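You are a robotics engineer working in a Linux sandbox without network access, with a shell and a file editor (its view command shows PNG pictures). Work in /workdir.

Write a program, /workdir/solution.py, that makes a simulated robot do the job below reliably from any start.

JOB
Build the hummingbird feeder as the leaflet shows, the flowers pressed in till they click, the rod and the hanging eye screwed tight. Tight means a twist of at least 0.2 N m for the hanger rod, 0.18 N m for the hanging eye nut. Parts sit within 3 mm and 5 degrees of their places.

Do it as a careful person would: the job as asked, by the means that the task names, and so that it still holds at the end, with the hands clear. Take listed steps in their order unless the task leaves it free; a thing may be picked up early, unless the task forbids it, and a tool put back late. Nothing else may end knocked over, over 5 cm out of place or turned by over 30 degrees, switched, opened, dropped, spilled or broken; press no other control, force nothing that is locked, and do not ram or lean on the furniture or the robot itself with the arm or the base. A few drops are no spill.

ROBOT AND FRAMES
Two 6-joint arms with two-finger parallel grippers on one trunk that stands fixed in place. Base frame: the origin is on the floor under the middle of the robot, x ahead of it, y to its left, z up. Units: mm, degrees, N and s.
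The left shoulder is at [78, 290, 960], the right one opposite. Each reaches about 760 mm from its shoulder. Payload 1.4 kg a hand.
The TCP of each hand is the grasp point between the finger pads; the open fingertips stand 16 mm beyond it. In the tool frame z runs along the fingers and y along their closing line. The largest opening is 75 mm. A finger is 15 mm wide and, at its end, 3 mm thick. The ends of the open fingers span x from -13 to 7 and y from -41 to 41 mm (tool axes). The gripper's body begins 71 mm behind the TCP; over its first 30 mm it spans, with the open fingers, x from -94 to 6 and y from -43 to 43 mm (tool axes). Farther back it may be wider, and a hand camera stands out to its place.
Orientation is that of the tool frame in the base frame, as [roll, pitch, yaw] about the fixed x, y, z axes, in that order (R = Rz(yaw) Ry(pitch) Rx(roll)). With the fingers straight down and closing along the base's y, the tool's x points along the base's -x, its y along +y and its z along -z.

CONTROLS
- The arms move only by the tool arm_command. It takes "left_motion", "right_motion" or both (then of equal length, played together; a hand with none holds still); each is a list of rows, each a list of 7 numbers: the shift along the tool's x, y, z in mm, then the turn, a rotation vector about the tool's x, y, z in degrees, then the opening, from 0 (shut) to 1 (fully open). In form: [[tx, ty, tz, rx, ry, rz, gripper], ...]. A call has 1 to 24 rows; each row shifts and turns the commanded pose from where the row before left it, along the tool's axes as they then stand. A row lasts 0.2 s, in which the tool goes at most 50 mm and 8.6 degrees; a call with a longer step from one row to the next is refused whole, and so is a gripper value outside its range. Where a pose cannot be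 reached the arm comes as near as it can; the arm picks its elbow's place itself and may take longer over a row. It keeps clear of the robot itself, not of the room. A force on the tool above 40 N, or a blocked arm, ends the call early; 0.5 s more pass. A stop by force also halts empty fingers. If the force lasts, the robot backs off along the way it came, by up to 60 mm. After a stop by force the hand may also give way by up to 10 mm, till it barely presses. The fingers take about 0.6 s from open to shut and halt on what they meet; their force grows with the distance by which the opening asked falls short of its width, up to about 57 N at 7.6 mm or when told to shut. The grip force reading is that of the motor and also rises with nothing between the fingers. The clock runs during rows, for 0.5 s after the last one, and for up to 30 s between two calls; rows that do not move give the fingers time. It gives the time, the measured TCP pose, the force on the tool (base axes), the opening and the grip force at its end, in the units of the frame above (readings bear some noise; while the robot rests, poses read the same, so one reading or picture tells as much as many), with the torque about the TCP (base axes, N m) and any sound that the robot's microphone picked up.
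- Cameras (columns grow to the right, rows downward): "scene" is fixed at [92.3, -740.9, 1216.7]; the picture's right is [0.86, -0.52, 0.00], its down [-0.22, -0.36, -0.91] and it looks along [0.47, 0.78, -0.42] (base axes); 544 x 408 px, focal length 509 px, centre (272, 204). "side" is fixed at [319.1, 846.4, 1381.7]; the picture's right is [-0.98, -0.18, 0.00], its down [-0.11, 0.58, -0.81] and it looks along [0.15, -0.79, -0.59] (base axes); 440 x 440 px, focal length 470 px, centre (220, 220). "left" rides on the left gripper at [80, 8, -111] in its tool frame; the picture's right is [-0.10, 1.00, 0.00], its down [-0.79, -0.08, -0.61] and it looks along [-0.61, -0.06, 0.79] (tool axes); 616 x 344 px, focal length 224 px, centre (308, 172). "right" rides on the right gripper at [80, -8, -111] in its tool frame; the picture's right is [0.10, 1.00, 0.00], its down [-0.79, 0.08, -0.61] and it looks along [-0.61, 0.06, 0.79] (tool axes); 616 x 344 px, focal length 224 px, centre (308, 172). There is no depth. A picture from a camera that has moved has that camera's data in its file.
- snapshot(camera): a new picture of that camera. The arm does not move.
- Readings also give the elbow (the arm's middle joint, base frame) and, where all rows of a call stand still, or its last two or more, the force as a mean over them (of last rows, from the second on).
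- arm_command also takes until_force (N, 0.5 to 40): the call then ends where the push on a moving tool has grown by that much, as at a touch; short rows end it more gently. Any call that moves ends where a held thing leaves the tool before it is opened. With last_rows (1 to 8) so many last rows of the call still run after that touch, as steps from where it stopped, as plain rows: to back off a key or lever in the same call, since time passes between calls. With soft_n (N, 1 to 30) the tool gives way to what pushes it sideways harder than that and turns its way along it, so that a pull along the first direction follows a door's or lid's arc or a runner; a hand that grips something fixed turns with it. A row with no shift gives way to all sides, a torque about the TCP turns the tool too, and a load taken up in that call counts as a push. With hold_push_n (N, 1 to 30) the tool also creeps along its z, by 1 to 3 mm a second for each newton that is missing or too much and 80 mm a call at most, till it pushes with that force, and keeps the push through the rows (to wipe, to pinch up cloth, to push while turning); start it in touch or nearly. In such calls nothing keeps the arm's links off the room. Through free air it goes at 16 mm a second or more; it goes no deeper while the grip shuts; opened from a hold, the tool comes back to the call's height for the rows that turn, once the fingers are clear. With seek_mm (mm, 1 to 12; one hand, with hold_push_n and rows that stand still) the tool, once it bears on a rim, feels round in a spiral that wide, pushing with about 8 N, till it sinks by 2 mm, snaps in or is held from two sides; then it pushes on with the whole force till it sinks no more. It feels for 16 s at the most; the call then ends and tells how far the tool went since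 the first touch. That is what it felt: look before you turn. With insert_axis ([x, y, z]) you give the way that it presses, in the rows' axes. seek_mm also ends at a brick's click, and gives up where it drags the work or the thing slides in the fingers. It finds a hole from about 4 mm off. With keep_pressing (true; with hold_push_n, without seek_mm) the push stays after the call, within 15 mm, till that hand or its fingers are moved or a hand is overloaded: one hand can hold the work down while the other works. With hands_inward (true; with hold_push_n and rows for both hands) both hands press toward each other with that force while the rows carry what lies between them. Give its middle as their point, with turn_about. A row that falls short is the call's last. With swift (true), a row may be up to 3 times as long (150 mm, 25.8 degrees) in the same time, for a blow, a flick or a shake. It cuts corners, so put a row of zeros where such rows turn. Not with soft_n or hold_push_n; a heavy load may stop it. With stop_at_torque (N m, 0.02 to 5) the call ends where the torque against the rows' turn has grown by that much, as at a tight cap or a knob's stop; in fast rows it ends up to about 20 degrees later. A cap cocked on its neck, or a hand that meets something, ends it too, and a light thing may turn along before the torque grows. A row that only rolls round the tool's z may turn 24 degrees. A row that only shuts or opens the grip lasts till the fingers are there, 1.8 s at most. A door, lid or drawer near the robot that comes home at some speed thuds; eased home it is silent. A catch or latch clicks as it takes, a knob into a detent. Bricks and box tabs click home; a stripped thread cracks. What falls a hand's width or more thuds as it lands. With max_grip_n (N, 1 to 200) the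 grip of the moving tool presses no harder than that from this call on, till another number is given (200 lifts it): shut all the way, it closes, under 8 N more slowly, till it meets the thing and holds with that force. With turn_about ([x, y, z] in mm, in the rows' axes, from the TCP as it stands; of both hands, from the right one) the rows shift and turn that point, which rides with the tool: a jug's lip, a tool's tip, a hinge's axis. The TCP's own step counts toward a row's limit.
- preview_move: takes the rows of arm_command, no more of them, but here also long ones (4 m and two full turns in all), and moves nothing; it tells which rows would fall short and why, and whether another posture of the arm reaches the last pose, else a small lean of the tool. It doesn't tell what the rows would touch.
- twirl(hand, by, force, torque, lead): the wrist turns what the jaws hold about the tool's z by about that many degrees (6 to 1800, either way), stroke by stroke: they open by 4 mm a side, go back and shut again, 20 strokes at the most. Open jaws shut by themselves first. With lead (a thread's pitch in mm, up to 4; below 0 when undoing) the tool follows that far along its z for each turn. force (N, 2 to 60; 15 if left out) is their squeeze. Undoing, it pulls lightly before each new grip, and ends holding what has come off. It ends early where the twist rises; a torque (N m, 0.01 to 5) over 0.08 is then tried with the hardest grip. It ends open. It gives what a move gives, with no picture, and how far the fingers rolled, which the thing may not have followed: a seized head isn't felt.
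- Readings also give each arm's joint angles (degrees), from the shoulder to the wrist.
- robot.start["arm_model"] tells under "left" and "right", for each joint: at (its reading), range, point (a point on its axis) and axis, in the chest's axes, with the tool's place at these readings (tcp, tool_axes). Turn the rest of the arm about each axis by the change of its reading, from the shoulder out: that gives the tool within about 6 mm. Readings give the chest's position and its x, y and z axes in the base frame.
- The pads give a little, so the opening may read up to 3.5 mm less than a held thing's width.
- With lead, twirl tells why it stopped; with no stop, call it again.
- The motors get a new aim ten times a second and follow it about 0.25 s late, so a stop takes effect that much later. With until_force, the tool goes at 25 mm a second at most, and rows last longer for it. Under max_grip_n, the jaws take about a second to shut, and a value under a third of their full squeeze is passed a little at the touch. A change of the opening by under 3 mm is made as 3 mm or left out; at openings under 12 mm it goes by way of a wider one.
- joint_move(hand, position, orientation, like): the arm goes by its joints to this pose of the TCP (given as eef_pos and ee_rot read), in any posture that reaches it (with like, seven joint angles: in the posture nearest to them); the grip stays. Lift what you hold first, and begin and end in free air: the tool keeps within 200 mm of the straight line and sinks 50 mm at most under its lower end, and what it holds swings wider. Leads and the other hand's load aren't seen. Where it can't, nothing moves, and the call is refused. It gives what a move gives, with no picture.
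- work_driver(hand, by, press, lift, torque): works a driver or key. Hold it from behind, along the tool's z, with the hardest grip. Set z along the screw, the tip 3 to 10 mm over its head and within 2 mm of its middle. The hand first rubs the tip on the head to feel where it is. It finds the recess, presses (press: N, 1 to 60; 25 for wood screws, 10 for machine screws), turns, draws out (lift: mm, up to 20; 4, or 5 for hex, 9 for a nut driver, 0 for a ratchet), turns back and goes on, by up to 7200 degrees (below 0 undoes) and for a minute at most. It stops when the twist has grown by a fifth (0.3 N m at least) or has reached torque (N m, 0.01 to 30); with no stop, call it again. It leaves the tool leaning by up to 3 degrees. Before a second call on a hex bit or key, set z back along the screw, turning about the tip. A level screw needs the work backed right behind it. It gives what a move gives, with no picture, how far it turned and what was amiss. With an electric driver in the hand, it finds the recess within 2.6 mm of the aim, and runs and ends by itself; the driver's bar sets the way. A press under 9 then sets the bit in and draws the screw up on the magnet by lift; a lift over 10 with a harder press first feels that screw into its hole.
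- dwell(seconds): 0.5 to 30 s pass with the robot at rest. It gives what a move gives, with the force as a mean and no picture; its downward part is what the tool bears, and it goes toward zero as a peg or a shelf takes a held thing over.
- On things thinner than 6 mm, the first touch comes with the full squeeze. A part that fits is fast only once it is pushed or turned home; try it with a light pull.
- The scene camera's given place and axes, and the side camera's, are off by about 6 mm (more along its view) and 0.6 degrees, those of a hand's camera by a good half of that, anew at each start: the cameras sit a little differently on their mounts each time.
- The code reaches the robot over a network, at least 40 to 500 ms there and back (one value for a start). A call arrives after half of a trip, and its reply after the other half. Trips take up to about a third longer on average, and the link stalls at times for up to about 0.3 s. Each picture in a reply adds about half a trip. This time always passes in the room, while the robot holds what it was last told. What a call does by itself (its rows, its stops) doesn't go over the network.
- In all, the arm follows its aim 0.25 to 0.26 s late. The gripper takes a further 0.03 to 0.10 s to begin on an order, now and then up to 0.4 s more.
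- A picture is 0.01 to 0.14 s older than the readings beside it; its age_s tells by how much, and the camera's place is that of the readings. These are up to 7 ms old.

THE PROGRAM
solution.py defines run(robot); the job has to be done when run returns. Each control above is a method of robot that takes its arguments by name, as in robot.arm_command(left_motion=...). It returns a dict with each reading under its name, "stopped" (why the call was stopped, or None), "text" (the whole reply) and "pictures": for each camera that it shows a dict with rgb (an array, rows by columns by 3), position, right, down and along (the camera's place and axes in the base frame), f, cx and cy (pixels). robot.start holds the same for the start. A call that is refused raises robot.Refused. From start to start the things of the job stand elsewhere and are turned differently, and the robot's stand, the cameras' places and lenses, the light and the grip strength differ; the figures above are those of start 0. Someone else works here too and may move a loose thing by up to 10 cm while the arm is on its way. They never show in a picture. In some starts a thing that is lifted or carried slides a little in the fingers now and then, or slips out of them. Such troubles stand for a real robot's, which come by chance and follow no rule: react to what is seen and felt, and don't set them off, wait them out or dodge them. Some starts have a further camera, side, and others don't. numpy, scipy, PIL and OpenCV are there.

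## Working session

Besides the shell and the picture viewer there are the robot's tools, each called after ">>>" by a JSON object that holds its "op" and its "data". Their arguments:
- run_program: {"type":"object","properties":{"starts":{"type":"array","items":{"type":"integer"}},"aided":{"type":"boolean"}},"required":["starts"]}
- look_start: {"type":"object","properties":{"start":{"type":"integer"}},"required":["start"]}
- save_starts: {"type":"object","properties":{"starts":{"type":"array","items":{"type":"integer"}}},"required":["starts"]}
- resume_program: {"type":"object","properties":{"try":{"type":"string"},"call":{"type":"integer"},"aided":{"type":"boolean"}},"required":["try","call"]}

Start 0 reads:
time: 0.0
left_eef_pos: [300.6, 143.7, 966.3]
left_ee_rot: [-179.4, -0.3, 179.6]
left_contact_force: [-0.7, 0.2, -0.2]
left_ft_torque: [-0.01, -0.02, 0.03]
left_grip_width: 74.9
left_finger_force: 0.0
left_joint angles: [28.5, 11.6, 0.0, 95.0, 73.4, 89.3, 28.0]
left_elbow: [123.9, 264.8, 1219.1]
right_eef_pos: [304.0, -132.4, 966.2]
right_ee_rot: [179.4, -0.4, -179.3]
right_contact_force: [0.7, 0.3, -0.7]
right_ft_torque: [0.01, -0.01, 0.01]
right_grip_width: 74.9
right_finger_force: 0.1
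right_joint angles: [30.0, 13.5, 0.0, 92.6, 73.9, 89.3, 29.3]
right_elbow: [131.2, -259.0, 1216.9]
chest position: [0.0, 0.1, 959.9]
chest axes: [[1.0, -0.0004, 0.0], [0.0004, 1.0, 0.0], [0.0, 0.0, 1.0]]
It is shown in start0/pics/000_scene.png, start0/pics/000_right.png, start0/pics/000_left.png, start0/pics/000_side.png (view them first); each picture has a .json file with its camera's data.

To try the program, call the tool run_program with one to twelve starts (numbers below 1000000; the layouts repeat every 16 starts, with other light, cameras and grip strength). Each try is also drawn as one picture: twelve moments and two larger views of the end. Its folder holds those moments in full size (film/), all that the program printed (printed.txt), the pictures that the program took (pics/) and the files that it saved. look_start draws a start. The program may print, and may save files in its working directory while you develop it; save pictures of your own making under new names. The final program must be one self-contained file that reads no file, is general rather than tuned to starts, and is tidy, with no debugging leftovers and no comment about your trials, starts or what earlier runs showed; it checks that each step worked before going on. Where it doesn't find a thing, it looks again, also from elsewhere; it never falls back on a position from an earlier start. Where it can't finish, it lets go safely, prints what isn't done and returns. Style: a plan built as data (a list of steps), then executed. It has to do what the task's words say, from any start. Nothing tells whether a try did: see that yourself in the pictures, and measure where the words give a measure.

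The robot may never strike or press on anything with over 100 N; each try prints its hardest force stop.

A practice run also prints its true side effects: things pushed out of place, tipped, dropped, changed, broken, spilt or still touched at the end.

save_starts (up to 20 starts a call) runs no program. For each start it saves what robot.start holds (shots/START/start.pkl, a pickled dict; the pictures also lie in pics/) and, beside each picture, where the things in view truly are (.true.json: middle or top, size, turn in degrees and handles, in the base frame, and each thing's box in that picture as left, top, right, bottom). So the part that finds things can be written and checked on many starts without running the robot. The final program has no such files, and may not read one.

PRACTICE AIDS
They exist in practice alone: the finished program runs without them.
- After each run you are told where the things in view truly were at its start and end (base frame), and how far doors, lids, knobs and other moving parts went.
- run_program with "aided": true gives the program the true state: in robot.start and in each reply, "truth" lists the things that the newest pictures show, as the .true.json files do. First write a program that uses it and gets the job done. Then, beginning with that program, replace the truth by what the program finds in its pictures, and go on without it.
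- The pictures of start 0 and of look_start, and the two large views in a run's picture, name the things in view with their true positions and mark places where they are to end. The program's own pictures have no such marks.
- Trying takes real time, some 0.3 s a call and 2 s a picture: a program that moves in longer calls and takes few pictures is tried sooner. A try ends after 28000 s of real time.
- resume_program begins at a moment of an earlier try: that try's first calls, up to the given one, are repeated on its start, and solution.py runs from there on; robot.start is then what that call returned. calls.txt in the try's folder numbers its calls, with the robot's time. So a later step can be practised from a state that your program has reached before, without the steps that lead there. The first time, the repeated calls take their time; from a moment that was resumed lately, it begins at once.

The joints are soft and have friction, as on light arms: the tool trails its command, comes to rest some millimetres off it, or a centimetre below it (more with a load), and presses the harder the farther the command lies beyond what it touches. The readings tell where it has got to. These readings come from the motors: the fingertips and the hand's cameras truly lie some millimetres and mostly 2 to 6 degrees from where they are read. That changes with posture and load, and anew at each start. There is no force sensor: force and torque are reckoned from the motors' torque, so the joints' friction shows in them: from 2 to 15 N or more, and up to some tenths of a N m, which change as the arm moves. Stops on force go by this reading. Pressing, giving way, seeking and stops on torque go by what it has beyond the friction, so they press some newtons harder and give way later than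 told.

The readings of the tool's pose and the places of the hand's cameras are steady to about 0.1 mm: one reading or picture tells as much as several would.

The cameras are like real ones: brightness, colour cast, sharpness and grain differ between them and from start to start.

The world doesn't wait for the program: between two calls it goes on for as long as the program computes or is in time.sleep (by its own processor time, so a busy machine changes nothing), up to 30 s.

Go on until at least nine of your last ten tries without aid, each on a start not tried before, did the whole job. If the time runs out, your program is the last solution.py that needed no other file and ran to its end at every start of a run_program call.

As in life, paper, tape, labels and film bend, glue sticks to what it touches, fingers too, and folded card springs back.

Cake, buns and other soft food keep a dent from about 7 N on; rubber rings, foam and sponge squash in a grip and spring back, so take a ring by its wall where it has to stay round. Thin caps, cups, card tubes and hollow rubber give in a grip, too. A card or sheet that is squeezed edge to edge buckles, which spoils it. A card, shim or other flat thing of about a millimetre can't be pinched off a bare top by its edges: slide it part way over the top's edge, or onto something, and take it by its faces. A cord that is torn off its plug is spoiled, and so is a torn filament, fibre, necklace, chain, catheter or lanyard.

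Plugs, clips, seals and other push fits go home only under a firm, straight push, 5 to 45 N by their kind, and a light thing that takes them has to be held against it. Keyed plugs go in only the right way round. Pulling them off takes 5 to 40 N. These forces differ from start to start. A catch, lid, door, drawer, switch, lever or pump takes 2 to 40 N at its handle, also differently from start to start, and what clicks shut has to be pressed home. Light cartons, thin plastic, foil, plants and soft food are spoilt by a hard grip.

```bash
cd /workdir; ls -laR . | head -50; cat start0/pics/*.json; nproc; free -g
```

```text
.:
total 16
drwxr-xr-x  4 agent agent 4096 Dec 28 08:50 .
drwxr-xr-x 22 root  root  4096 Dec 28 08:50 ..
drwxr-xr-x  2 agent agent 4096 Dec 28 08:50 pics
drwxr-xr-x  3 agent agent 4096 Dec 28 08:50 start0

./pics:
total 8
drwxr-xr-x 2 agent agent 4096 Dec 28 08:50 .
drwxr-xr-x 4 agent agent 4096 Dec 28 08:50 ..

./start0:
total 12
drwxr-xr-x 3 agent agent 4096 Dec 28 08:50 .
drwxr-xr-x 4 agent agent 4096 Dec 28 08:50 ..
drwxr-xr-x 2 agent agent 4096 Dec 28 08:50 pics

./start0/pics:
total 1232
drwxr-xr-x 2 agent agent   4096 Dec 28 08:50 .
drwxr-xr-x 3 agent agent   4096 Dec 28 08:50 ..
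-rw-r--r-- 1 agent agent    198 Jan  1  1970 000_left.json
-rw-r--r-- 1 agent agent 289628 Jan  1  1970 000_left.png
-rw-r--r-- 1 agent agent    196 Jan  1  1970 000_right.json
-rw-r--r-- 1 agent agent 265876 Jan  1  1970 000_right.png
-rw-r--r-- 1 agent agent    196 Jan  1  1970 000_scene.json
-rw-r--r-- 1 agent agent 370058 Jan  1  1970 000_scene.png
-rw-r--r-- 1 agent agent    196 Jan  1  1970 000_side.json
-rw-r--r-- 1 agent agent 304296 Jan  1  1970 000_side.png
{"position": [219.7, 153.5, 1077.2], "right": [0.1044, 0.9945, -0.0105], "down": [0.7895, -0.0764, 0.6089], "along": [0.6047, -0.0719, -0.7932], "f": 223.5, "cx": 308.0, "cy": 172.0, "age_s": 0.041}{"position": [223.4, -142.2, 1078.0], "right": [-0.1098, 0.9939, 0.0115], "down": [0.7898, 0.0802, 0.6081], "along": [0.6035, 0.0759, -0.7938], "f": 223.5, "cx": 308.0, "cy": 172.0, "age_s": 0.04}{"position": [92.3, -740.9, 1216.7], "right": [0.8571, -0.5152, 0.0], "down": [-0.2153, -0.3581, -0.9085], "along": [0.4681, 0.7787, -0.4178], "f": 508.8, "cx": 272.0, "cy": 204.0, "age_s": 0.024}{"position": [319.1, 846.4, 1381.7], "right": [-0.9828, -0.1846, 0.0], "down": [-0.1095, 0.5831, -0.805], "along": [0.1486, -0.7912, -0.5933], "f": 469.8, "cx": 220.0, "cy": 220.0, "age_s": 0.042}2
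               total        used        free      shared  buff/cache   available
Mem:               3           0           3           0           0           3
Swap:              0           0           0
```

View /workdir/start0/pics/000_scene.png

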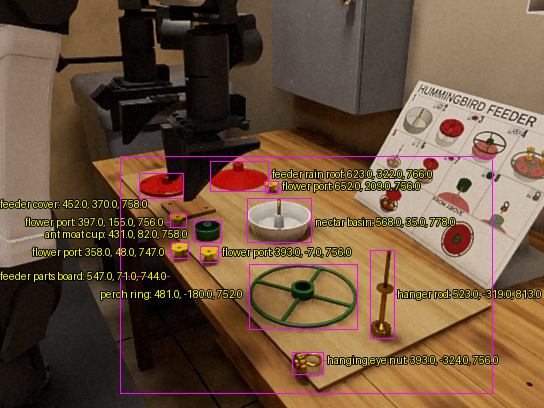

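View /workdir/start0/pics/000_right.png

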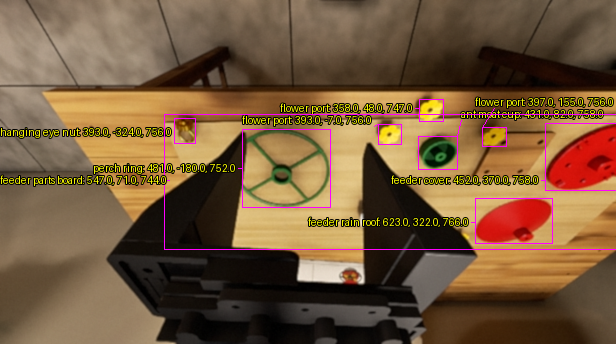

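View /workdir/start0/pics/000_left.png

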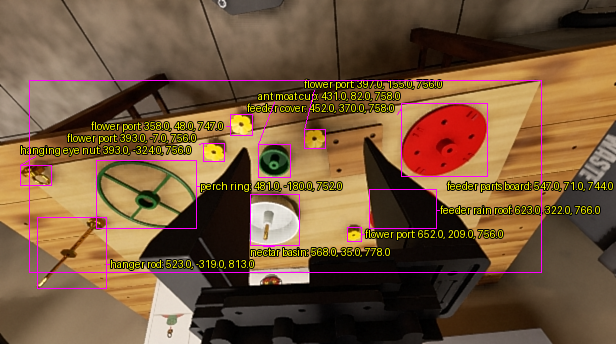

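View /workdir/start0/pics/000_side.png

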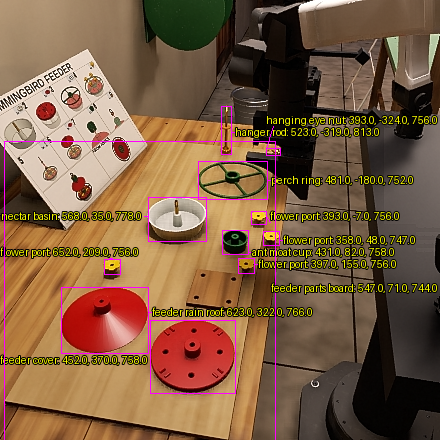

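>>> {"op": "save_starts", "data": {"starts": [0,1,2,3,4,5,6,7,8,9,10,11,12,13,14,15]}}

```text
shots/0: start.pkl, pics/000_scene.true.json, pics/000_right.true.json, pics/000_left.true.json, pics/000_side.true.json
shots/1: start.pkl, pics/000_scene.true.json, pics/000_right.true.json, pics/000_left.true.json, pics/000_side.true.json
shots/2: start.pkl, pics/000_scene.true.json, pics/000_right.true.json, pics/000_left.true.json, pics/000_side.true.json
shots/3: start.pkl, pics/000_scene.true.json, pics/000_right.true.json, pics/000_left.true.json, pics/000_side.true.json
shots/4: start.pkl, pics/000_scene.true.json, pics/000_right.true.json, pics/000_left.true.json, pics/000_side.true.json
shots/5: start.pkl, pics/000_scene.true.json, pics/000_right.true.json, pics/000_left.true.json, pics/000_side.true.json
shots/6: start.pkl, pics/000_scene.true.json, pics/000_right.true.json, pics/000_left.true.json, pics/000_side.true.json
shots/7: start.pkl, pics/000_scene.true.json, pics/000_right.true.json, pics/000_left.true.json, pics/000_side.true.json
shots/8: start.pkl, pics/000_scene.true.json, pics/000_right.true.json, pics/000_left.true.json, pics/000_side.true.json
shots/9: start.pkl, pics/000_scene.true.json, pics/000_right.true.json, pics/000_left.true.json, pics/000_side.true.json
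shots/10: start.pkl, pics/000_scene.true.json, pics/000_right.true.json, pics/000_left.true.json, pics/000_side.true.json
shots/11: start.pkl, pics/000_scene.true.json, pics/000_right.true.json, pics/000_left.true.json, pics/000_side.true.json
shots/12: start.pkl, pics/000_scene.true.json, pics/000_right.true.json, pics/000_left.true.json, pics/000_side.true.json
shots/13: start.pkl, pics/000_scene.true.json, pics/000_right.true.json, pics/000_left.true.json, pics/000_side.true.json
shots/14: start.pkl, pics/000_scene.true.json, pics/000_right.true.json, pics/000_left.true.json, pics/000_side.true.json
shots/15: start.pkl, pics/000_scene.true.json, pics/000_right.true.json, pics/000_left.true.json, pics/000_side.true.json
```

```bash
cd /workdir; python3 -c "
from PIL import Image
im=Image.open('start0/pics/000_scene.png'); print(im.size)
im.crop((360,70,544,300)).resize((184*5,230*5),Image.LANCZOS).save('/tmp/leaf.png')
"; python3 -V; python3 -c "import cv2,scipy,numpy;print(cv2.__version__,scipy.__version__,numpy.__version__)"; pip list 2>/dev/null
```

```text
(544, 408)
Python 3.13.15
4.12.0 1.16.1 2.3.5
```

```bash
cd /workdir; ls shots/0 shots/0/pics; cat shots/0/pics/000_scene.true.json; echo; python3 -c "
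import pickle,numpy as np
d=pickle.load(open('shots/0/start.pkl','rb'))
for k,v in d.items():
    if k=='pictures':
        for c,p in v.items(): print(c,{a:(b.shape if a=='rgb' else b) for a,b in p.items()})
    else: print(k,':',v)
"
```

```text
shots/0:
pics
start.pkl

shots/0/pics:
000_left.json
000_left.png
000_left.true.json
000_right.json
000_right.png
000_right.true.json
000_scene.json
000_scene.png
000_scene.true.json
000_side.json
000_side.png
000_side.true.json
{"time_s": 0.0, "things": [{"name": "nectar basin", "centre": [568.0, 35.0, 778.0], "size": [126.0, 126.0, 68.0], "yaw": 52.0, "tilt": 0, "foot_top_z": [744.0, 812.0], "box": [247, 198, 311, 242]}, {"name": "feeder cover", "centre": [452.0, 370.0, 758.0], "size": [133.0, 133.0, 28.0], "yaw": -79.0, "tilt": 0, "foot_top_z": [744.0, 772.0], "box": [139, 173, 183, 198]}, {"name": "perch ring", "centre": [481.0, -180.0, 752.0], "size": [173.0, 173.0, 16.0], "yaw": -101.0, "tilt": 0, "foot_top_z": [744.0, 760.0], "box": [249, 264, 357, 329]}, {"name": "feeder rain roof", "centre": [623.0, 322.0, 766.0], "size": [145.0, 145.0, 44.0], "yaw": -89.0, "tilt": 0, "foot_top_z": [744.0, 788.0], "box": [210, 161, 268, 191]}, {"name": "ant moat cup", "centre": [431.0, 82.0, 758.0], "size": [52.0, 52.0, 28.0], "yaw": -99.0, "tilt": 0, "foot_top_z": [744.0, 772.0], "box": [194, 220, 221, 242]}, {"name": "hanger rod", "centre": [523.0, -319.0, 813.0], "size": [27.0, 27.0, 139.0], "yaw": -89.0, "tilt": 0, "foot_top_z": [744.0, 883.0], "box": [370, 250, 394, 338]}, {"name": "hanging eye nut", "centre": [393.0, -324.0, 756.0], "size": [28.0, 24.0, 39.0], "yaw": 82.0, "tilt": 90, "foot_top_z": [744.0, 768.0], "box": [292, 352, 323, 374]}, {"name": "flower port", "centre": [397.0, 155.0, 756.0], "size": [30.0, 30.0, 23.0], "yaw":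 115.0, "tilt": 0, "foot_top_z": [744.0, 767.0], "box": [170, 213, 186, 227]}, {"name": "flower port", "centre": [393.0, -7.0, 756.0], "size": [30.0, 30.0, 23.0], "yaw": -157.0, "tilt": 0, "foot_top_z": [744.0, 767.0], "box": [200, 246, 218, 262]}, {"name": "flower port", "centre": [358.0, 48.0, 747.0], "size": [30.0, 30.0, 23.0], "yaw": -88.0, "tilt": 0, "foot_top_z": [735.0, 758.0], "box": [171, 242, 188, 258]}, {"name": "flower port", "centre": [652.0, 209.0, 756.0], "size": [30.0, 30.0, 23.0], "yaw": -156.0, "tilt": 0, "foot_top_z": [744.0, 767.0], "box": [265, 181, 278, 193]}, {"name": "feeder parts board", "centre": [547.0, 71.0, 744.0], "size": [860.0, 340.0, 18.0], "yaw": -89.0, "tilt": 0, "foot_top_z": [735.0, 753.0], "box": [120, 156, 492, 393]}]}
stopped : None
text : time: 0.0
left_eef_pos: [300.6, 143.7, 966.3]
left_ee_rot: [-179.4, -0.3, 179.6]
left_contact_force: [-0.7, 0.2, -0.2]
left_ft_torque: [-0.01, -0.02, 0.03]
left_grip_width: 74.9
left_finger_force: 0.0
left_joint angles: [28.5, 11.6, 0.0, 95.0, 73.4, 89.3, 28.0]
left_elbow: [123.9, 264.8, 1219.1]
right_eef_pos: [304.0, -132.4, 966.2]
right_ee_rot: [179.4, -0.4, -179.3]
right_contact_force: [0.7, 0.3, -0.7]
right_ft_torque: [0.01, -0.01, 0.01]
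right_grip_width: 74.9
right_finger_force: 0.1
right_joint angles: [30.0, 13.5, 0.0, 92.6, 73.9, 89.3, 29.3]
right_elbow: [131.2, -259.0, 1216.9]
chest position: [0.0, 0.1, 959.9]
chest axes: [[1.0, -0.0004, 0.0], [0.0004, 1.0, 0.0], [0.0, 0.0, 1.0]]
time : 0.0
left_eef_pos : [300.6, 143.7, 966.3]
left_ee_rot : [-179.4, -0.3, 179.6]
left_contact_force : [-0.7, 0.2, -0.2]
left_ft_torque : [-0.01, -0.02, 0.03]
left_grip_width : 74.9
left_finger_force : 0.0
left_joint angles : [28.5, 11.6, 0.0, 95.0, 73.4, 89.3, 28.0]
left_elbow : [123.9, 264.8, 1219.1]
right_eef_pos : [304.0, -132.4, 966.2]
right_ee_rot : [179.4, -0.4, -179.3]
right_contact_force : [0.7, 0.3, -0.7]
right_ft_torque : [0.01, -0.01, 0.01]
right_grip_width : 74.9
right_finger_force : 0.1
right_joint angles : [30.0, 13.5, 0.0, 92.6, 73.9, 89.3, 29.3]
right_elbow : [131.2, -259.0, 1216.9]
chest position : [0.0, 0.1, 959.9]
chest axes : [[1.0, -0.0004, 0.0], [0.0004, 1.0, 0.0], [0.0, 0.0, 1.0]]
scene {'position': array([  92.3, -740.9, 1216.7]), 'right': array([ 0.8571, -0.5152,  0.    ]), 'down': array([-0.2153, -0.3581, -0.9085]), 'along': array([ 0.4681,  0.7787, -0.4178]), 'f': 508.8, 'cx': 272.0, 'cy': 204.0, 'age_s': 0.024, 'rgb': (408, 544, 3)}
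right {'position': array([ 223.4, -142.2, 1078. ]), 'right': array([-0.1098,  0.9939,  0.0115]), 'down': array([0.7898, 0.0802, 0.6081]), 'along': array([ 0.6035,  0.0759, -0.7938]), 'f': 223.5, 'cx': 308.0, 'cy': 172.0, 'age_s': 0.04, 'rgb': (344, 616, 3)}
left {'position': array([ 219.7,  153.5, 1077.2]), 'right': array([ 0.1044,  0.9945, -0.0105]), 'down': array([ 0.7895, -0.0764,  0.6089]), 'along': array([ 0.6047, -0.0719, -0.7932]), 'f': 223.5, 'cx': 308.0, 'cy': 172.0, 'age_s': 0.041, 'rgb': (344, 616, 3)}
side {'position': array([ 319.1,  846.4, 1381.7]), 'right': array([-0.9828, -0.1846,  0.    ]), 'down': array([-0.1095,  0.5831, -0.805 ]), 'along': array([ 0.1486, -0.7912, -0.5933]), 'f': 469.8, 'cx': 220.0, 'cy': 220.0, 'age_s': 0.042, 'rgb': (440, 440, 3)}
arm_model : {'left': {'at': [28.45, 11.55, 0.0, 95.01, 73.43, 89.28, 28.05], 'range': [[-148.0, 173.0], [-88.0, 118.0], [0.0, 0.0], [2.0, 175.0], [-88.0, 88.0], [2.0, 178.0], [-118.0, 118.0]], 'point': [[60.0, 300.0, -40.9], [77.6, 290.4, 0.0], [77.6, 290.4, 0.0], [124.1, 265.3, 258.7], [345.6, 145.2, 246.3], [380.3, 126.4, 172.3], [345.4, 144.9, 137.0]], 'axis': [[0.0, 0.0, -1.0], [0.4764, 0.8792, 0.0], [0.0, 0.0, 0.0], [0.4764, 0.8792, 0.0], [0.4764, 0.8792, 0.0], [0.8792, -0.4764, 0.0001], [0.0059, 0.0111, 0.9999]], 'slides': [False, False, False, False, False, False, False], 'tcp': [300.6, 143.7, 6.3], 'tool_axes': [[-1.0, 0.0071, 0.0059], [0.0071, 0.9999, -0.0111], [-0.0059, -0.0111, -0.9999]]}, 'right': {'at': [29.95, 13.55, 0.0, 92.62, 73.91, 89.3, 29.27], 'range': [[-148.0, 173.0], [-88.0, 118.0], [0.0, 0.0], [2.0, 175.0], [-88.0, 88.0], [2.0, 178.0], [-118.0, 118.0]], 'point': [[60.0, -300.0, -40.9], [77.3, -290.0, 0.0], [77.3, -290.0, 0.0], [130.9, -259.1, 256.7], [349.3, -133.3, 246.1], [383.4,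 -113.6, 172.0], [348.9, -133.0, 136.8]], 'axis': [[0.0, 0.0, 1.0], [-0.4993, 0.8664, 0.0], [0.0, 0.0, 0.0], [-0.4993, 0.8664, 0.0], [-0.4993, 0.8664, 0.0], [-0.8664, -0.4993, 0.0013], [-0.0072, 0.0099, -0.9999]], 'slides': [False, False, False, False, False, False, False], 'tcp': [304.0, -132.2, 6.1], 'tool_axes': [[-0.9999, -0.012, 0.007], [-0.012, 0.9999, 0.01], [-0.0072, 0.0099, -0.9999]]}}
```

View /tmp/leaf.png

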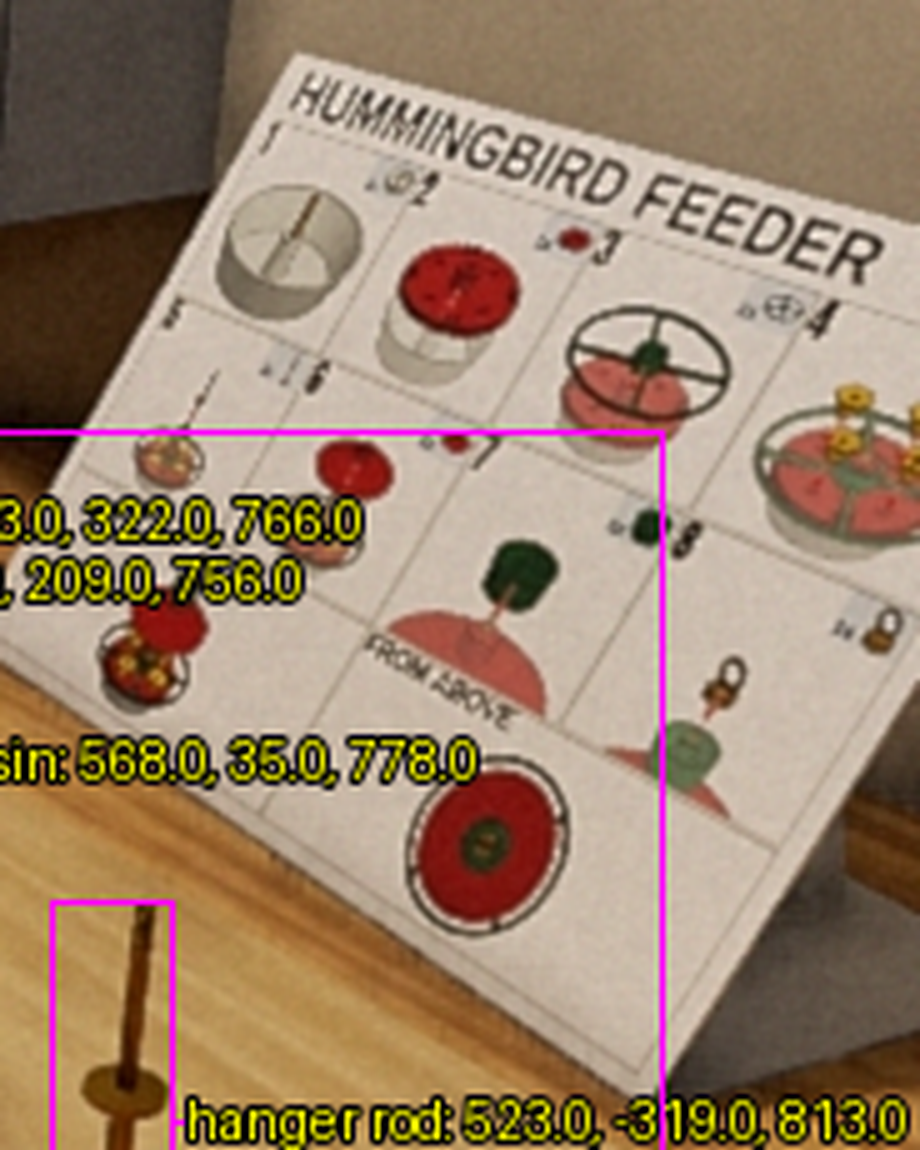

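```bash
cd /workdir; python3 -c "
import json,glob
for s in range(16):
    th={}
    for c in ['scene','side','left','right']:
        try: d=json.load(open(f'shots/{s}/pics/000_{c}.true.json'))
        except: print(s,'no',c); continue
        for t in d['things']: th[(t['name'],tuple(t['centre']))]=t
    print('---',s)
    for k,t in sorted(th.items()): print('  ',t['name'],t['centre'],t['size'],t['yaw'],t['tilt'],t['foot_top_z'], {a:b for a,b in t.items() if a not in ('name','centre','size','yaw','tilt','foot_top_z','box')} or '')
"
python3 -c "
from PIL import Image
for c in ['scene','side']:
  for h in range(2):
    ims=[Image.open(f'/workdir/shots/{s}/pics/000_{c}.png') for s in range(8*h,8*h+8)]
    print([i.size for i in ims])
    W=max(i.size[0] for i in ims);H=max(i.size[1] for i in ims)
    o=Image.new('RGB',(W*3,H*3))
    for k,i in enumerate(ims): o.paste(i,((k%3)*W,(k//3)*H))
    o.save(f'/tmp/{c}{h}.png')
"
```

```text
--- 0
   ant moat cup [431.0, 82.0, 758.0] [52.0, 52.0, 28.0] -99.0 0 [744.0, 772.0] 
   feeder cover [452.0, 370.0, 758.0] [133.0, 133.0, 28.0] -79.0 0 [744.0, 772.0] 
   feeder parts board [547.0, 71.0, 744.0] [860.0, 340.0, 18.0] -89.0 0 [735.0, 753.0] 
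   feeder rain roof [623.0, 322.0, 766.0] [145.0, 145.0, 44.0] -89.0 0 [744.0, 788.0] 
   flower port [358.0, 48.0, 747.0] [30.0, 30.0, 23.0] -88.0 0 [735.0, 758.0] 
   flower port [393.0, -7.0, 756.0] [30.0, 30.0, 23.0] -157.0 0 [744.0, 767.0] 
   flower port [397.0, 155.0, 756.0] [30.0, 30.0, 23.0] 115.0 0 [744.0, 767.0] 
   flower port [652.0, 209.0, 756.0] [30.0, 30.0, 23.0] -156.0 0 [744.0, 767.0] 
   hanger rod [523.0, -319.0, 813.0] [27.0, 27.0, 139.0] -89.0 0 [744.0, 883.0] 
   hanging eye nut [393.0, -324.0, 756.0] [28.0, 24.0, 39.0] 82.0 90 [744.0, 768.0] 
   nectar basin [568.0, 35.0, 778.0] [126.0, 126.0, 68.0] 52.0 0 [744.0, 812.0] 
   perch ring [481.0, -180.0, 752.0] [173.0, 173.0, 16.0] -101.0 0 [744.0, 760.0] 
--- 1
   ant moat cup [595.0, 78.0, 758.0] [52.0, 52.0, 28.0] -19.0 0 [744.0, 772.0] 
   feeder cover [409.0, 525.0, 758.0] [133.0, 133.0, 28.0] -80.0 0 [744.0, 772.0] 
   feeder parts board [497.0, 224.0, 744.0] [860.0, 340.0, 18.0] -90.0 0 [735.0, 753.0] 
   feeder rain roof [625.0, 478.0, 766.0] [145.0, 145.0, 44.0] 94.0 0 [744.0, 788.0] 
   flower port [312.0, 304.0, 747.0] [30.0, 30.0, 23.0] -179.0 0 [735.0, 758.0] 
   flower port [552.0, 320.0, 756.0] [30.0, 30.0, 23.0] 24.0 0 [744.0, 767.0] 
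   flower port [600.0, 199.0, 756.0] [30.0, 30.0, 23.0] 43.0 0 [744.0, 767.0] 
   flower port [639.0, 263.0, 756.0] [30.0, 30.0, 23.0] 163.0 0 [744.0, 767.0] 
   hanger rod [465.0, -166.0, 813.0] [27.0, 27.0, 139.0] -90.0 0 [744.0, 883.0] 
   hanging eye nut [533.0, -198.0, 756.0] [28.0, 24.0, 39.0] -107.0 90 [744.0, 768.0] 
   nectar basin [437.0, 224.0, 778.0] [126.0, 126.0, 68.0] -90.0 0 [744.0, 812.0] 
   perch ring [412.0, 40.0, 752.0] [173.0, 173.0, 16.0] 97.0 0 [744.0, 760.0] 
--- 2
   ant moat cup [406.0, 5.0, 758.0] [52.0, 52.0, 28.0] 55.0 0 [744.0, 772.0] 
   feeder cover [450.0, 481.0, 758.0] [133.0, 133.0, 28.0] -79.0 0 [744.0, 772.0] 
   feeder parts board [543.0, 182.0, 744.0] [860.0, 340.0, 18.0] -89.0 0 [735.0, 753.0] 
   feeder rain roof [621.0, 432.0, 766.0] [145.0, 145.0, 44.0] -89.0 0 [744.0, 788.0] 
   flower port [354.0, 240.0, 747.0] [30.0, 30.0, 23.0] -33.0 0 [735.0, 758.0] 
   flower port [357.0, 145.0, 747.0] [30.0, 30.0, 23.0] 89.0 0 [735.0, 758.0] 
   flower port [600.0, 190.0, 756.0] [30.0, 30.0, 23.0] 50.0 0 [744.0, 767.0] 
   flower port [646.0, 307.0, 756.0] [30.0, 30.0, 23.0] -170.0 0 [744.0, 767.0] 
   hanger rod [517.0, -209.0, 813.0] [27.0, 27.0, 139.0] -89.0 0 [744.0, 883.0] 
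   hanging eye nut [398.0, -214.0, 756.0] [28.0, 24.0, 39.0] -170.0 90 [744.0, 768.0] 
   nectar basin [476.0, 197.0, 778.0] [126.0, 126.0, 68.0] -156.0 0 [744.0, 812.0] 
   perch ring [559.0, -58.0, 752.0] [173.0, 173.0, 16.0] -170.0 0 [744.0, 760.0] 
--- 3
   ant moat cup [621.0, -136.0, 758.0] [52.0, 52.0, 28.0] 76.0 0 [744.0, 772.0] 
   feeder cover [448.0, 320.0, 758.0] [133.0, 133.0, 28.0] -80.0 0 [744.0, 772.0] 
   feeder parts board [538.0, 20.0, 744.0] [860.0, 340.0, 18.0] -90.0 0 [735.0, 753.0] 
   feeder rain roof [657.0, 137.0, 766.0] [145.0, 145.0, 44.0] 72.0 0 [744.0, 788.0] 
   flower port [355.0, 175.0, 743.0] [30.0, 30.0, 23.0] -131.0 61 [719.0, 768.0] 
   flower port [380.0, -62.0, 756.0] [30.0, 30.0, 23.0] 59.0 0 [744.0, 767.0] 
   flower port [468.0, 200.0, 756.0] [30.0, 30.0, 23.0] -90.0 0 [744.0, 768.0] 
   flower port [675.0, 1.0, 756.0] [30.0, 30.0, 23.0] -12.0 0 [744.0, 767.0] 
   hanger rod [508.0, -370.0, 813.0] [27.0, 27.0, 139.0] -90.0 0 [744.0, 883.0] 
   hanging eye nut [375.0, -401.0, 756.0] [28.0, 24.0, 39.0] 124.0 90 [744.0, 768.0] 
   nectar basin [475.0, 63.0, 778.0] [126.0, 126.0, 68.0] 177.0 0 [744.0, 812.0] 
   perch ring [468.0, -230.0, 752.0] [173.0, 173.0, 16.0] -102.0 0 [744.0, 760.0] 
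--- 4
   ant moat cup [620.0, 45.0, 758.0] [52.0, 52.0, 28.0] 103.0 0 [744.0, 772.0] 
   feeder cover [448.0, 470.0, 758.0] [133.0, 133.0, 28.0] -80.0 0 [744.0, 772.0] 
   feeder rain roof [660.0, 364.0, 766.0] [145.0, 145.0, 44.0] 128.0 0 [744.0, 788.0] 
   flower port [358.0, 98.0, 747.0] [30.0, 30.0, 23.0] 104.0 0 [735.0, 758.0] 
   flower port [377.0, 278.0, 756.0] [30.0, 30.0, 23.0] -4.0 0 [744.0, 767.0] 
   flower port [468.0, 290.0, 756.0] [30.0, 30.0, 23.0] -90.0 0 [744.0, 768.0] 
   flower port [635.0, 189.0, 756.0] [30.0, 30.0, 23.0] 5.0 0 [744.0, 767.0] 
   hanger rod [508.0, -220.0, 813.0] [27.0, 27.0, 139.0] -90.0 0 [744.0, 883.0] 
   hanging eye nut [536.0, -270.0, 747.0] [28.0, 24.0, 39.0] 136.0 90 [735.0, 759.0] 
   nectar basin [478.0, 170.0, 778.0] [126.0, 126.0, 68.0] -90.0 0 [744.0, 812.0] 
   perch ring [430.0, -46.0, 752.0] [173.0, 173.0, 16.0] -19.0 0 [744.0, 760.0] 
--- 5
   ant moat cup [312.0, 81.0, 757.0] [52.0, 52.0, 28.0] 31.0 21 [731.0, 783.0] 
   feeder cover [360.0, 494.0, 758.0] [133.0, 133.0, 28.0] 52.0 0 [744.0, 772.0] 
   feeder parts board [488.0, 220.0, 744.0] [860.0, 340.0, 18.0] -90.0 0 [735.0, 753.0] 
   feeder rain roof [568.0, 470.0, 766.0] [145.0, 145.0, 44.0] -90.0 0 [744.0, 788.0] 
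   flower port [328.0, 219.0, 756.0] [30.0, 30.0, 23.0] 157.0 0 [744.0, 767.0] 
   flower port [332.0, 316.0, 756.0] [30.0, 30.0, 23.0] 68.0 0 [744.0, 767.0] 
   flower port [541.0, 320.0, 756.0] [30.0, 30.0, 23.0] 27.0 0 [744.0, 767.0] 
   flower port [612.0, 219.0, 756.0] [30.0, 30.0, 23.0] 77.0 0 [744.0, 767.0] 
   hanger rod [458.0, -170.0, 813.0] [27.0, 27.0, 139.0] -90.0 0 [744.0, 883.0] 
   hanging eye nut [554.0, -168.0, 756.0] [28.0, 24.0, 39.0] 161.0 90 [744.0, 768.0] 
   nectar basin [428.0, 220.0, 778.0] [126.0, 126.0, 68.0] -90.0 0 [744.0, 812.0] 
   perch ring [533.0, -19.0, 752.0] [173.0, 173.0, 16.0] 32.0 0 [744.0, 760.0] 
--- 6
   ant moat cup [390.0, 11.0, 758.0] [52.0, 52.0, 28.0] -57.0 0 [744.0, 772.0] 
   feeder cover [461.0, 381.0, 758.0] [133.0, 133.0, 28.0] -80.0 0 [744.0, 772.0] 
   feeder rain roof [718.0, 303.0, 766.0] [145.0, 145.0, 44.0] 5.0 0 [744.0, 788.0] 
   flower port [431.0, 81.0, 756.0] [30.0, 30.0, 23.0] -11.0 0 [744.0, 767.0] 
   flower port [480.0, 261.0, 756.0] [30.0, 30.0, 23.0] -90.0 0 [744.0, 768.0] 
   flower port [522.0, 253.0, 756.0] [30.0, 30.0, 23.0] 178.0 0 [744.0, 767.0] 
   flower port [586.0, 310.0, 756.0] [30.0, 30.0, 23.0] -153.0 0 [744.0, 767.0] 
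   hanger rod [515.0, -310.0, 813.0] [27.0, 27.0, 139.0] -90.0 0 [744.0, 883.0] 
   hanging eye nut [441.0, -94.0, 756.0] [28.0, 24.0, 39.0] 74.0 90 [744.0, 768.0] 
   nectar basin [555.0, 68.0, 778.0] [126.0, 126.0, 68.0] 138.0 0 [744.0, 812.0] 
   perch ring [564.0, -163.0, 752.0] [173.0, 173.0, 16.0] 89.0 0 [744.0, 760.0] 
--- 7
   ant moat cup [589.0, 18.0, 758.0] [52.0, 52.0, 28.0] -79.0 0 [744.0, 772.0] 
   feeder cover [412.0, 358.0, 758.0] [133.0, 133.0, 28.0] -11.0 0 [744.0, 772.0] 
   feeder parts board [538.0, 74.0, 744.0] [860.0, 340.0, 18.0] -89.0 0 [735.0, 753.0] 
   feeder rain roof [672.0, 272.0, 766.0] [145.0, 145.0, 44.0] 147.0 0 [744.0, 788.0] 
   flower port [382.0, 131.0, 756.0] [30.0, 30.0, 23.0] 79.0 0 [744.0, 767.0] 
   flower port [449.0, 158.0, 752.0] [30.0, 30.0, 23.0] -69.0 61 [731.0, 774.0] 
   flower port [486.0, -33.0, 756.0] [30.0, 30.0, 23.0] 108.0 0 [744.0, 767.0] 
   flower port [590.0, 77.0, 756.0] [30.0, 30.0, 23.0] -174.0 0 [744.0, 767.0] 
   hanger rod [517.0, -316.0, 813.0] [27.0, 27.0, 139.0] -89.0 0 [744.0, 883.0] 
   hanging eye nut [407.0, -364.0, 747.0] [28.0, 24.0, 39.0] 131.0 90 [735.0, 759.0] 
   nectar basin [478.0, 73.0, 778.0] [126.0, 126.0, 68.0] -89.0 0 [744.0, 812.0] 
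   perch ring [474.0, -177.0, 752.0] [173.0, 173.0, 16.0] -101.0 0 [744.0, 760.0] 
--- 8
   ant moat cup [413.0, 60.0, 758.0] [52.0, 52.0, 28.0] -90.0 0 [744.0, 772.0] 
   feeder cover [448.0, 470.0, 758.0] [133.0, 133.0, 28.0] -80.0 0 [744.0, 772.0] 
   feeder parts board [538.0, 170.0, 744.0] [860.0, 340.0, 18.0] -90.0 0 [735.0, 753.0] 
   feeder rain roof [679.0, 353.0, 766.0] [145.0, 145.0, 44.0] -77.0 0 [744.0, 788.0] 
   flower port [360.0, 346.0, 747.0] [30.0, 30.0, 23.0] -3.0 0 [735.0, 758.0] 
   flower port [362.0, 163.0, 747.0] [30.0, 30.0, 23.0] 72.0 0 [735.0, 758.0] 
   flower port [593.0, 237.0, 756.0] [30.0, 30.0, 23.0] 5.0 0 [744.0, 767.0] 
   flower port [614.0, 185.0, 756.0] [30.0, 30.0, 23.0] 8.0 0 [744.0, 767.0] 
   hanger rod [508.0, -220.0, 813.0] [27.0, 27.0, 139.0] -90.0 0 [744.0, 883.0] 
   hanging eye nut [413.0, -281.0, 747.0] [28.0, 24.0, 39.0] -74.0 90 [735.0, 759.0] 
   nectar basin [478.0, 170.0, 778.0] [126.0, 126.0, 68.0] -90.0 0 [744.0, 812.0] 
   perch ring [584.0, -70.0, 752.0] [173.0, 173.0, 16.0] -39.0 0 [744.0, 760.0] 
--- 9
   ant moat cup [452.0, -29.0, 758.0] [52.0, 52.0, 28.0] 1.0 0 [744.0, 772.0] 
   feeder cover [456.0, 374.0, 758.0] [133.0, 133.0, 28.0] -80.0 0 [744.0, 772.0] 
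   feeder parts board [546.0, 74.0, 744.0] [860.0, 340.0, 18.0] -90.0 0 [735.0, 753.0] 
   feeder rain roof [706.0, 252.0, 766.0] [145.0, 145.0, 44.0] 31.0 0 [744.0, 788.0] 
   flower port [363.0, 238.0, 747.0] [30.0, 30.0, 23.0] -78.0 0 [735.0, 758.0] 
   flower port [382.0, 92.0, 756.0] [30.0, 30.0, 23.0] -108.0 0 [744.0, 767.0] 
   flower port [553.0, 259.0, 756.0] [30.0, 30.0, 23.0] -124.0 0 [744.0, 767.0] 
   flower port [666.0, -39.0, 756.0] [30.0, 30.0, 23.0] 67.0 0 [744.0, 767.0] 
   hanger rod [516.0, -316.0, 813.0] [27.0, 27.0, 139.0] -90.0 0 [744.0, 883.0] 
   hanging eye nut [590.0, -339.0, 756.0] [28.0, 24.0, 39.0] 153.0 90 [744.0, 768.0] 
   nectar basin [486.0, 74.0, 778.0] [126.0, 126.0, 68.0] -90.0 0 [744.0, 812.0] 
   perch ring [476.0, -176.0, 752.0] [173.0, 173.0, 16.0] -102.0 0 [744.0, 760.0] 
--- 10
   ant moat cup [628.0, 161.0, 758.0] [52.0, 52.0, 28.0] -164.0 0 [744.0, 772.0] 
   feeder cover [451.0, 528.0, 758.0] [133.0, 133.0, 28.0] 69.0 0 [744.0, 772.0] 
   feeder rain roof [659.0, 358.0, 766.0] [145.0, 145.0, 44.0] 66.0 0 [744.0, 788.0] 
   flower port [378.0, 234.0, 756.0] [30.0, 30.0, 23.0] -21.0 0 [744.0, 767.0] 
   flower port [524.0, 394.0, 756.0] [30.0, 30.0, 23.0] 33.0 0 [744.0, 767.0] 
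   flower port [578.0, 530.0, 756.0] [30.0, 30.0, 23.0] 76.0 0 [744.0, 767.0] 
   flower port [585.0, 60.0, 756.0] [30.0, 30.0, 23.0] -177.0 0 [744.0, 767.0] 
   hanger rod [511.0, -175.0, 813.0] [27.0, 27.0, 139.0] -90.0 0 [744.0, 883.0] 
   hanging eye nut [568.0, -218.0, 747.0] [28.0, 24.0, 39.0] -177.0 90 [735.0, 759.0] 
   nectar basin [479.0, 215.0, 778.0] [126.0, 126.0, 68.0] -90.0 0 [744.0, 812.0] 
   perch ring [448.0, -46.0, 752.0] [173.0, 173.0, 16.0] 179.0 0 [744.0, 760.0] 
--- 11
   ant moat cup [433.0, -67.0, 758.0] [52.0, 52.0, 28.0] -6.0 0 [744.0, 772.0] 
   feeder cover [441.0, 445.0, 758.0] [133.0, 133.0, 28.0] -79.0 0 [744.0, 772.0] 
   feeder parts board [535.0, 146.0, 744.0] [860.0, 340.0, 18.0] -89.0 0 [735.0, 753.0] 
   feeder rain roof [611.0, 397.0, 766.0] [145.0, 145.0, 44.0] -89.0 0 [744.0, 788.0] 
   flower port [357.0, -43.0, 744.0] [30.0, 30.0, 23.0] -159.0 61 [722.0, 765.0] 
   flower port [382.0, 229.0, 756.0] [30.0, 30.0, 23.0] 1.0 0 [744.0, 767.0] 
   flower port [611.0, 180.0, 756.0] [30.0, 30.0, 23.0] 119.0 0 [744.0, 767.0] 
   flower port [616.0, 280.0, 756.0] [30.0, 30.0, 23.0] -161.0 0 [744.0, 767.0] 
   hanger rod [511.0, -244.0, 813.0] [27.0, 27.0, 139.0] -89.0 0 [744.0, 883.0] 
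   hanging eye nut [396.0, -260.0, 756.0] [28.0, 24.0, 39.0] -9.0 90 [744.0, 768.0] 
   nectar basin [491.0, 180.0, 778.0] [126.0, 126.0, 68.0] -99.0 0 [744.0, 812.0] 
   perch ring [602.0, -55.0, 752.0] [173.0, 173.0, 16.0] -57.0 0 [744.0, 760.0] 
--- 12
   ant moat cup [620.0, 33.0, 758.0] [52.0, 52.0, 28.0] 75.0 0 [744.0, 772.0] 
   feeder cover [451.0, 480.0, 758.0] [133.0, 133.0, 28.0] -81.0 0 [744.0, 772.0] 
   feeder rain roof [720.0, 426.0, 765.0] [145.0, 145.0, 44.0] -141.0 6 [732.0, 798.0] 
   flower port [360.0, 202.0, 747.0] [30.0, 30.0, 23.0] 113.0 0 [735.0, 758.0] 
   flower port [518.0, 358.0, 756.0] [30.0, 30.0, 23.0] 121.0 0 [744.0, 767.0] 
   flower port [590.0, 224.0, 756.0] [30.0, 30.0, 23.0] 154.0 0 [744.0, 767.0] 
   flower port [640.0, 295.0, 756.0] [30.0, 30.0, 23.0] 102.0 0 [744.0, 767.0] 
   hanger rod [496.0, -211.0, 813.0] [27.0, 27.0, 139.0] -91.0 0 [744.0, 883.0] 
   hanging eye nut [483.0, 85.0, 756.0] [28.0, 24.0, 39.0] -169.0 90 [744.0, 768.0] 
   nectar basin [474.0, 179.0, 778.0] [126.0, 126.0, 68.0] -91.0 0 [744.0, 812.0] 
   perch ring [459.0, -70.0, 752.0] [173.0, 173.0, 16.0] -103.0 0 [744.0, 760.0] 
--- 13
   ant moat cup [401.0, -76.0, 758.0] [52.0, 52.0, 28.0] -90.0 0 [744.0, 772.0] 
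   feeder cover [409.0, 343.0, 758.0] [133.0, 133.0, 28.0] -83.0 0 [744.0, 772.0] 
   feeder parts board [526.0, 34.0, 744.0] [860.0, 340.0, 18.0] -90.0 0 [735.0, 753.0] 
   feeder rain roof [659.0, 268.0, 766.0] [145.0, 145.0, 44.0] 164.0 0 [744.0, 788.0] 
   flower port [395.0, 15.0, 756.0] [30.0, 30.0, 23.0] 145.0 0 [744.0, 767.0] 
   flower port [481.0, -84.0, 756.0] [30.0, 30.0, 23.0] 87.0 0 [744.0, 767.0] 
   flower port [541.0, -71.0, 756.0] [30.0, 30.0, 23.0] -128.0 0 [744.0, 767.0] 
   flower port [634.0, 75.0, 756.0] [30.0, 30.0, 23.0] 44.0 0 [744.0, 767.0] 
   hanger rod [496.0, -356.0, 813.0] [27.0, 27.0, 139.0] -90.0 0 [744.0, 883.0] 
   hanging eye nut [453.0, -347.0, 756.0] [28.0, 24.0, 39.0] -1.0 90 [744.0, 768.0] 
   nectar basin [499.0, 85.0, 778.0] [126.0, 126.0, 68.0] -89.0 0 [744.0, 812.0] 
   perch ring [456.0, -216.0, 752.0] [173.0, 173.0, 16.0] -102.0 0 [744.0, 760.0] 
--- 14
   ant moat cup [609.0, -23.0, 758.0] [52.0, 52.0, 28.0] 145.0 0 [744.0, 772.0] 
   feeder cover [448.0, 320.0, 758.0] [133.0, 133.0, 28.0] -80.0 0 [744.0, 772.0] 
   feeder parts board [538.0, 20.0, 744.0] [860.0, 340.0, 18.0] -90.0 0 [735.0, 753.0] 
   feeder rain roof [694.0, 240.0, 766.0] [145.0, 145.0, 44.0] 9.0 0 [744.0, 788.0] 
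   flower port [377.0, 181.0, 756.0] [30.0, 30.0, 23.0] -153.0 0 [744.0, 767.0] 
   flower port [511.0, 206.0, 756.0] [30.0, 30.0, 23.0] -111.0 0 [744.0, 767.0] 
   flower port [605.0, 84.0, 756.0] [30.0, 30.0, 23.0] 96.0 0 [744.0, 767.0] 
   flower port [662.0, 106.0, 756.0] [30.0, 30.0, 23.0] -127.0 0 [744.0, 767.0] 
   hanger rod [508.0, -370.0, 813.0] [27.0, 27.0, 139.0] -90.0 0 [744.0, 883.0] 
   hanging eye nut [449.0, -412.0, 747.0] [28.0, 24.0, 39.0] -178.0 90 [735.0, 759.0] 
   nectar basin [468.0, -18.0, 778.0] [126.0, 126.0, 68.0] -69.0 0 [744.0, 812.0] 
   perch ring [468.0, -230.0, 752.0] [173.0, 173.0, 16.0] -102.0 0 [744.0, 760.0] 
--- 15
   ant moat cup [500.0, 91.0, 758.0] [52.0, 52.0, 28.0] -167.0 0 [744.0, 772.0] 
   feeder cover [438.0, 505.0, 758.0] [133.0, 133.0, 28.0] -78.0 0 [744.0, 772.0] 
   feeder parts board [537.0, 207.0, 744.0] [860.0, 340.0, 18.0] -88.0 0 [735.0, 753.0] 
   feeder rain roof [681.0, 466.0, 766.0] [145.0, 145.0, 44.0] 40.0 0 [744.0, 788.0] 
   flower port [415.0, 194.0, 756.0] [30.0, 30.0, 23.0] -19.0 0 [744.0, 767.0] 
   flower port [585.0, 90.0, 756.0] [30.0, 30.0, 23.0] -78.0 0 [744.0, 767.0] 
   flower port [631.0, 161.0, 756.0] [30.0, 30.0, 23.0] -6.0 0 [744.0, 767.0] 
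   flower port [656.0, 333.0, 756.0] [30.0, 30.0, 23.0] 177.0 0 [744.0, 767.0] 
   hanger rod [518.0, -183.0, 813.0] [27.0, 27.0, 139.0] -88.0 0 [744.0, 883.0] 
   hanging eye nut [354.0, -94.0, 743.0] [28.0, 24.0, 39.0] -70.0 112 [725.0, 762.0] 
   nectar basin [518.0, 234.0, 778.0] [126.0, 126.0, 68.0] 3.0 0 [744.0, 812.0] 
   perch ring [493.0, -49.0, 752.0] [173.0, 173.0, 16.0] 1.0 0 [744.0, 760.0] 
[(544, 408), (544, 408), (544, 408), (544, 408), (544, 408), (544, 408), (544, 408), (544, 408)]
[(544, 408), (544, 408), (544, 408), (544, 408), (544, 408), (544, 408), (544, 408), (544, 408)]
[(440, 440), (440, 440), (440, 440), (440, 440), (440, 440), (440, 440), (440, 440), (440, 440)]
[(440, 440), (440, 440), (440, 440), (440, 440), (440, 440), (440, 440), (440, 440), (440, 440)]
```

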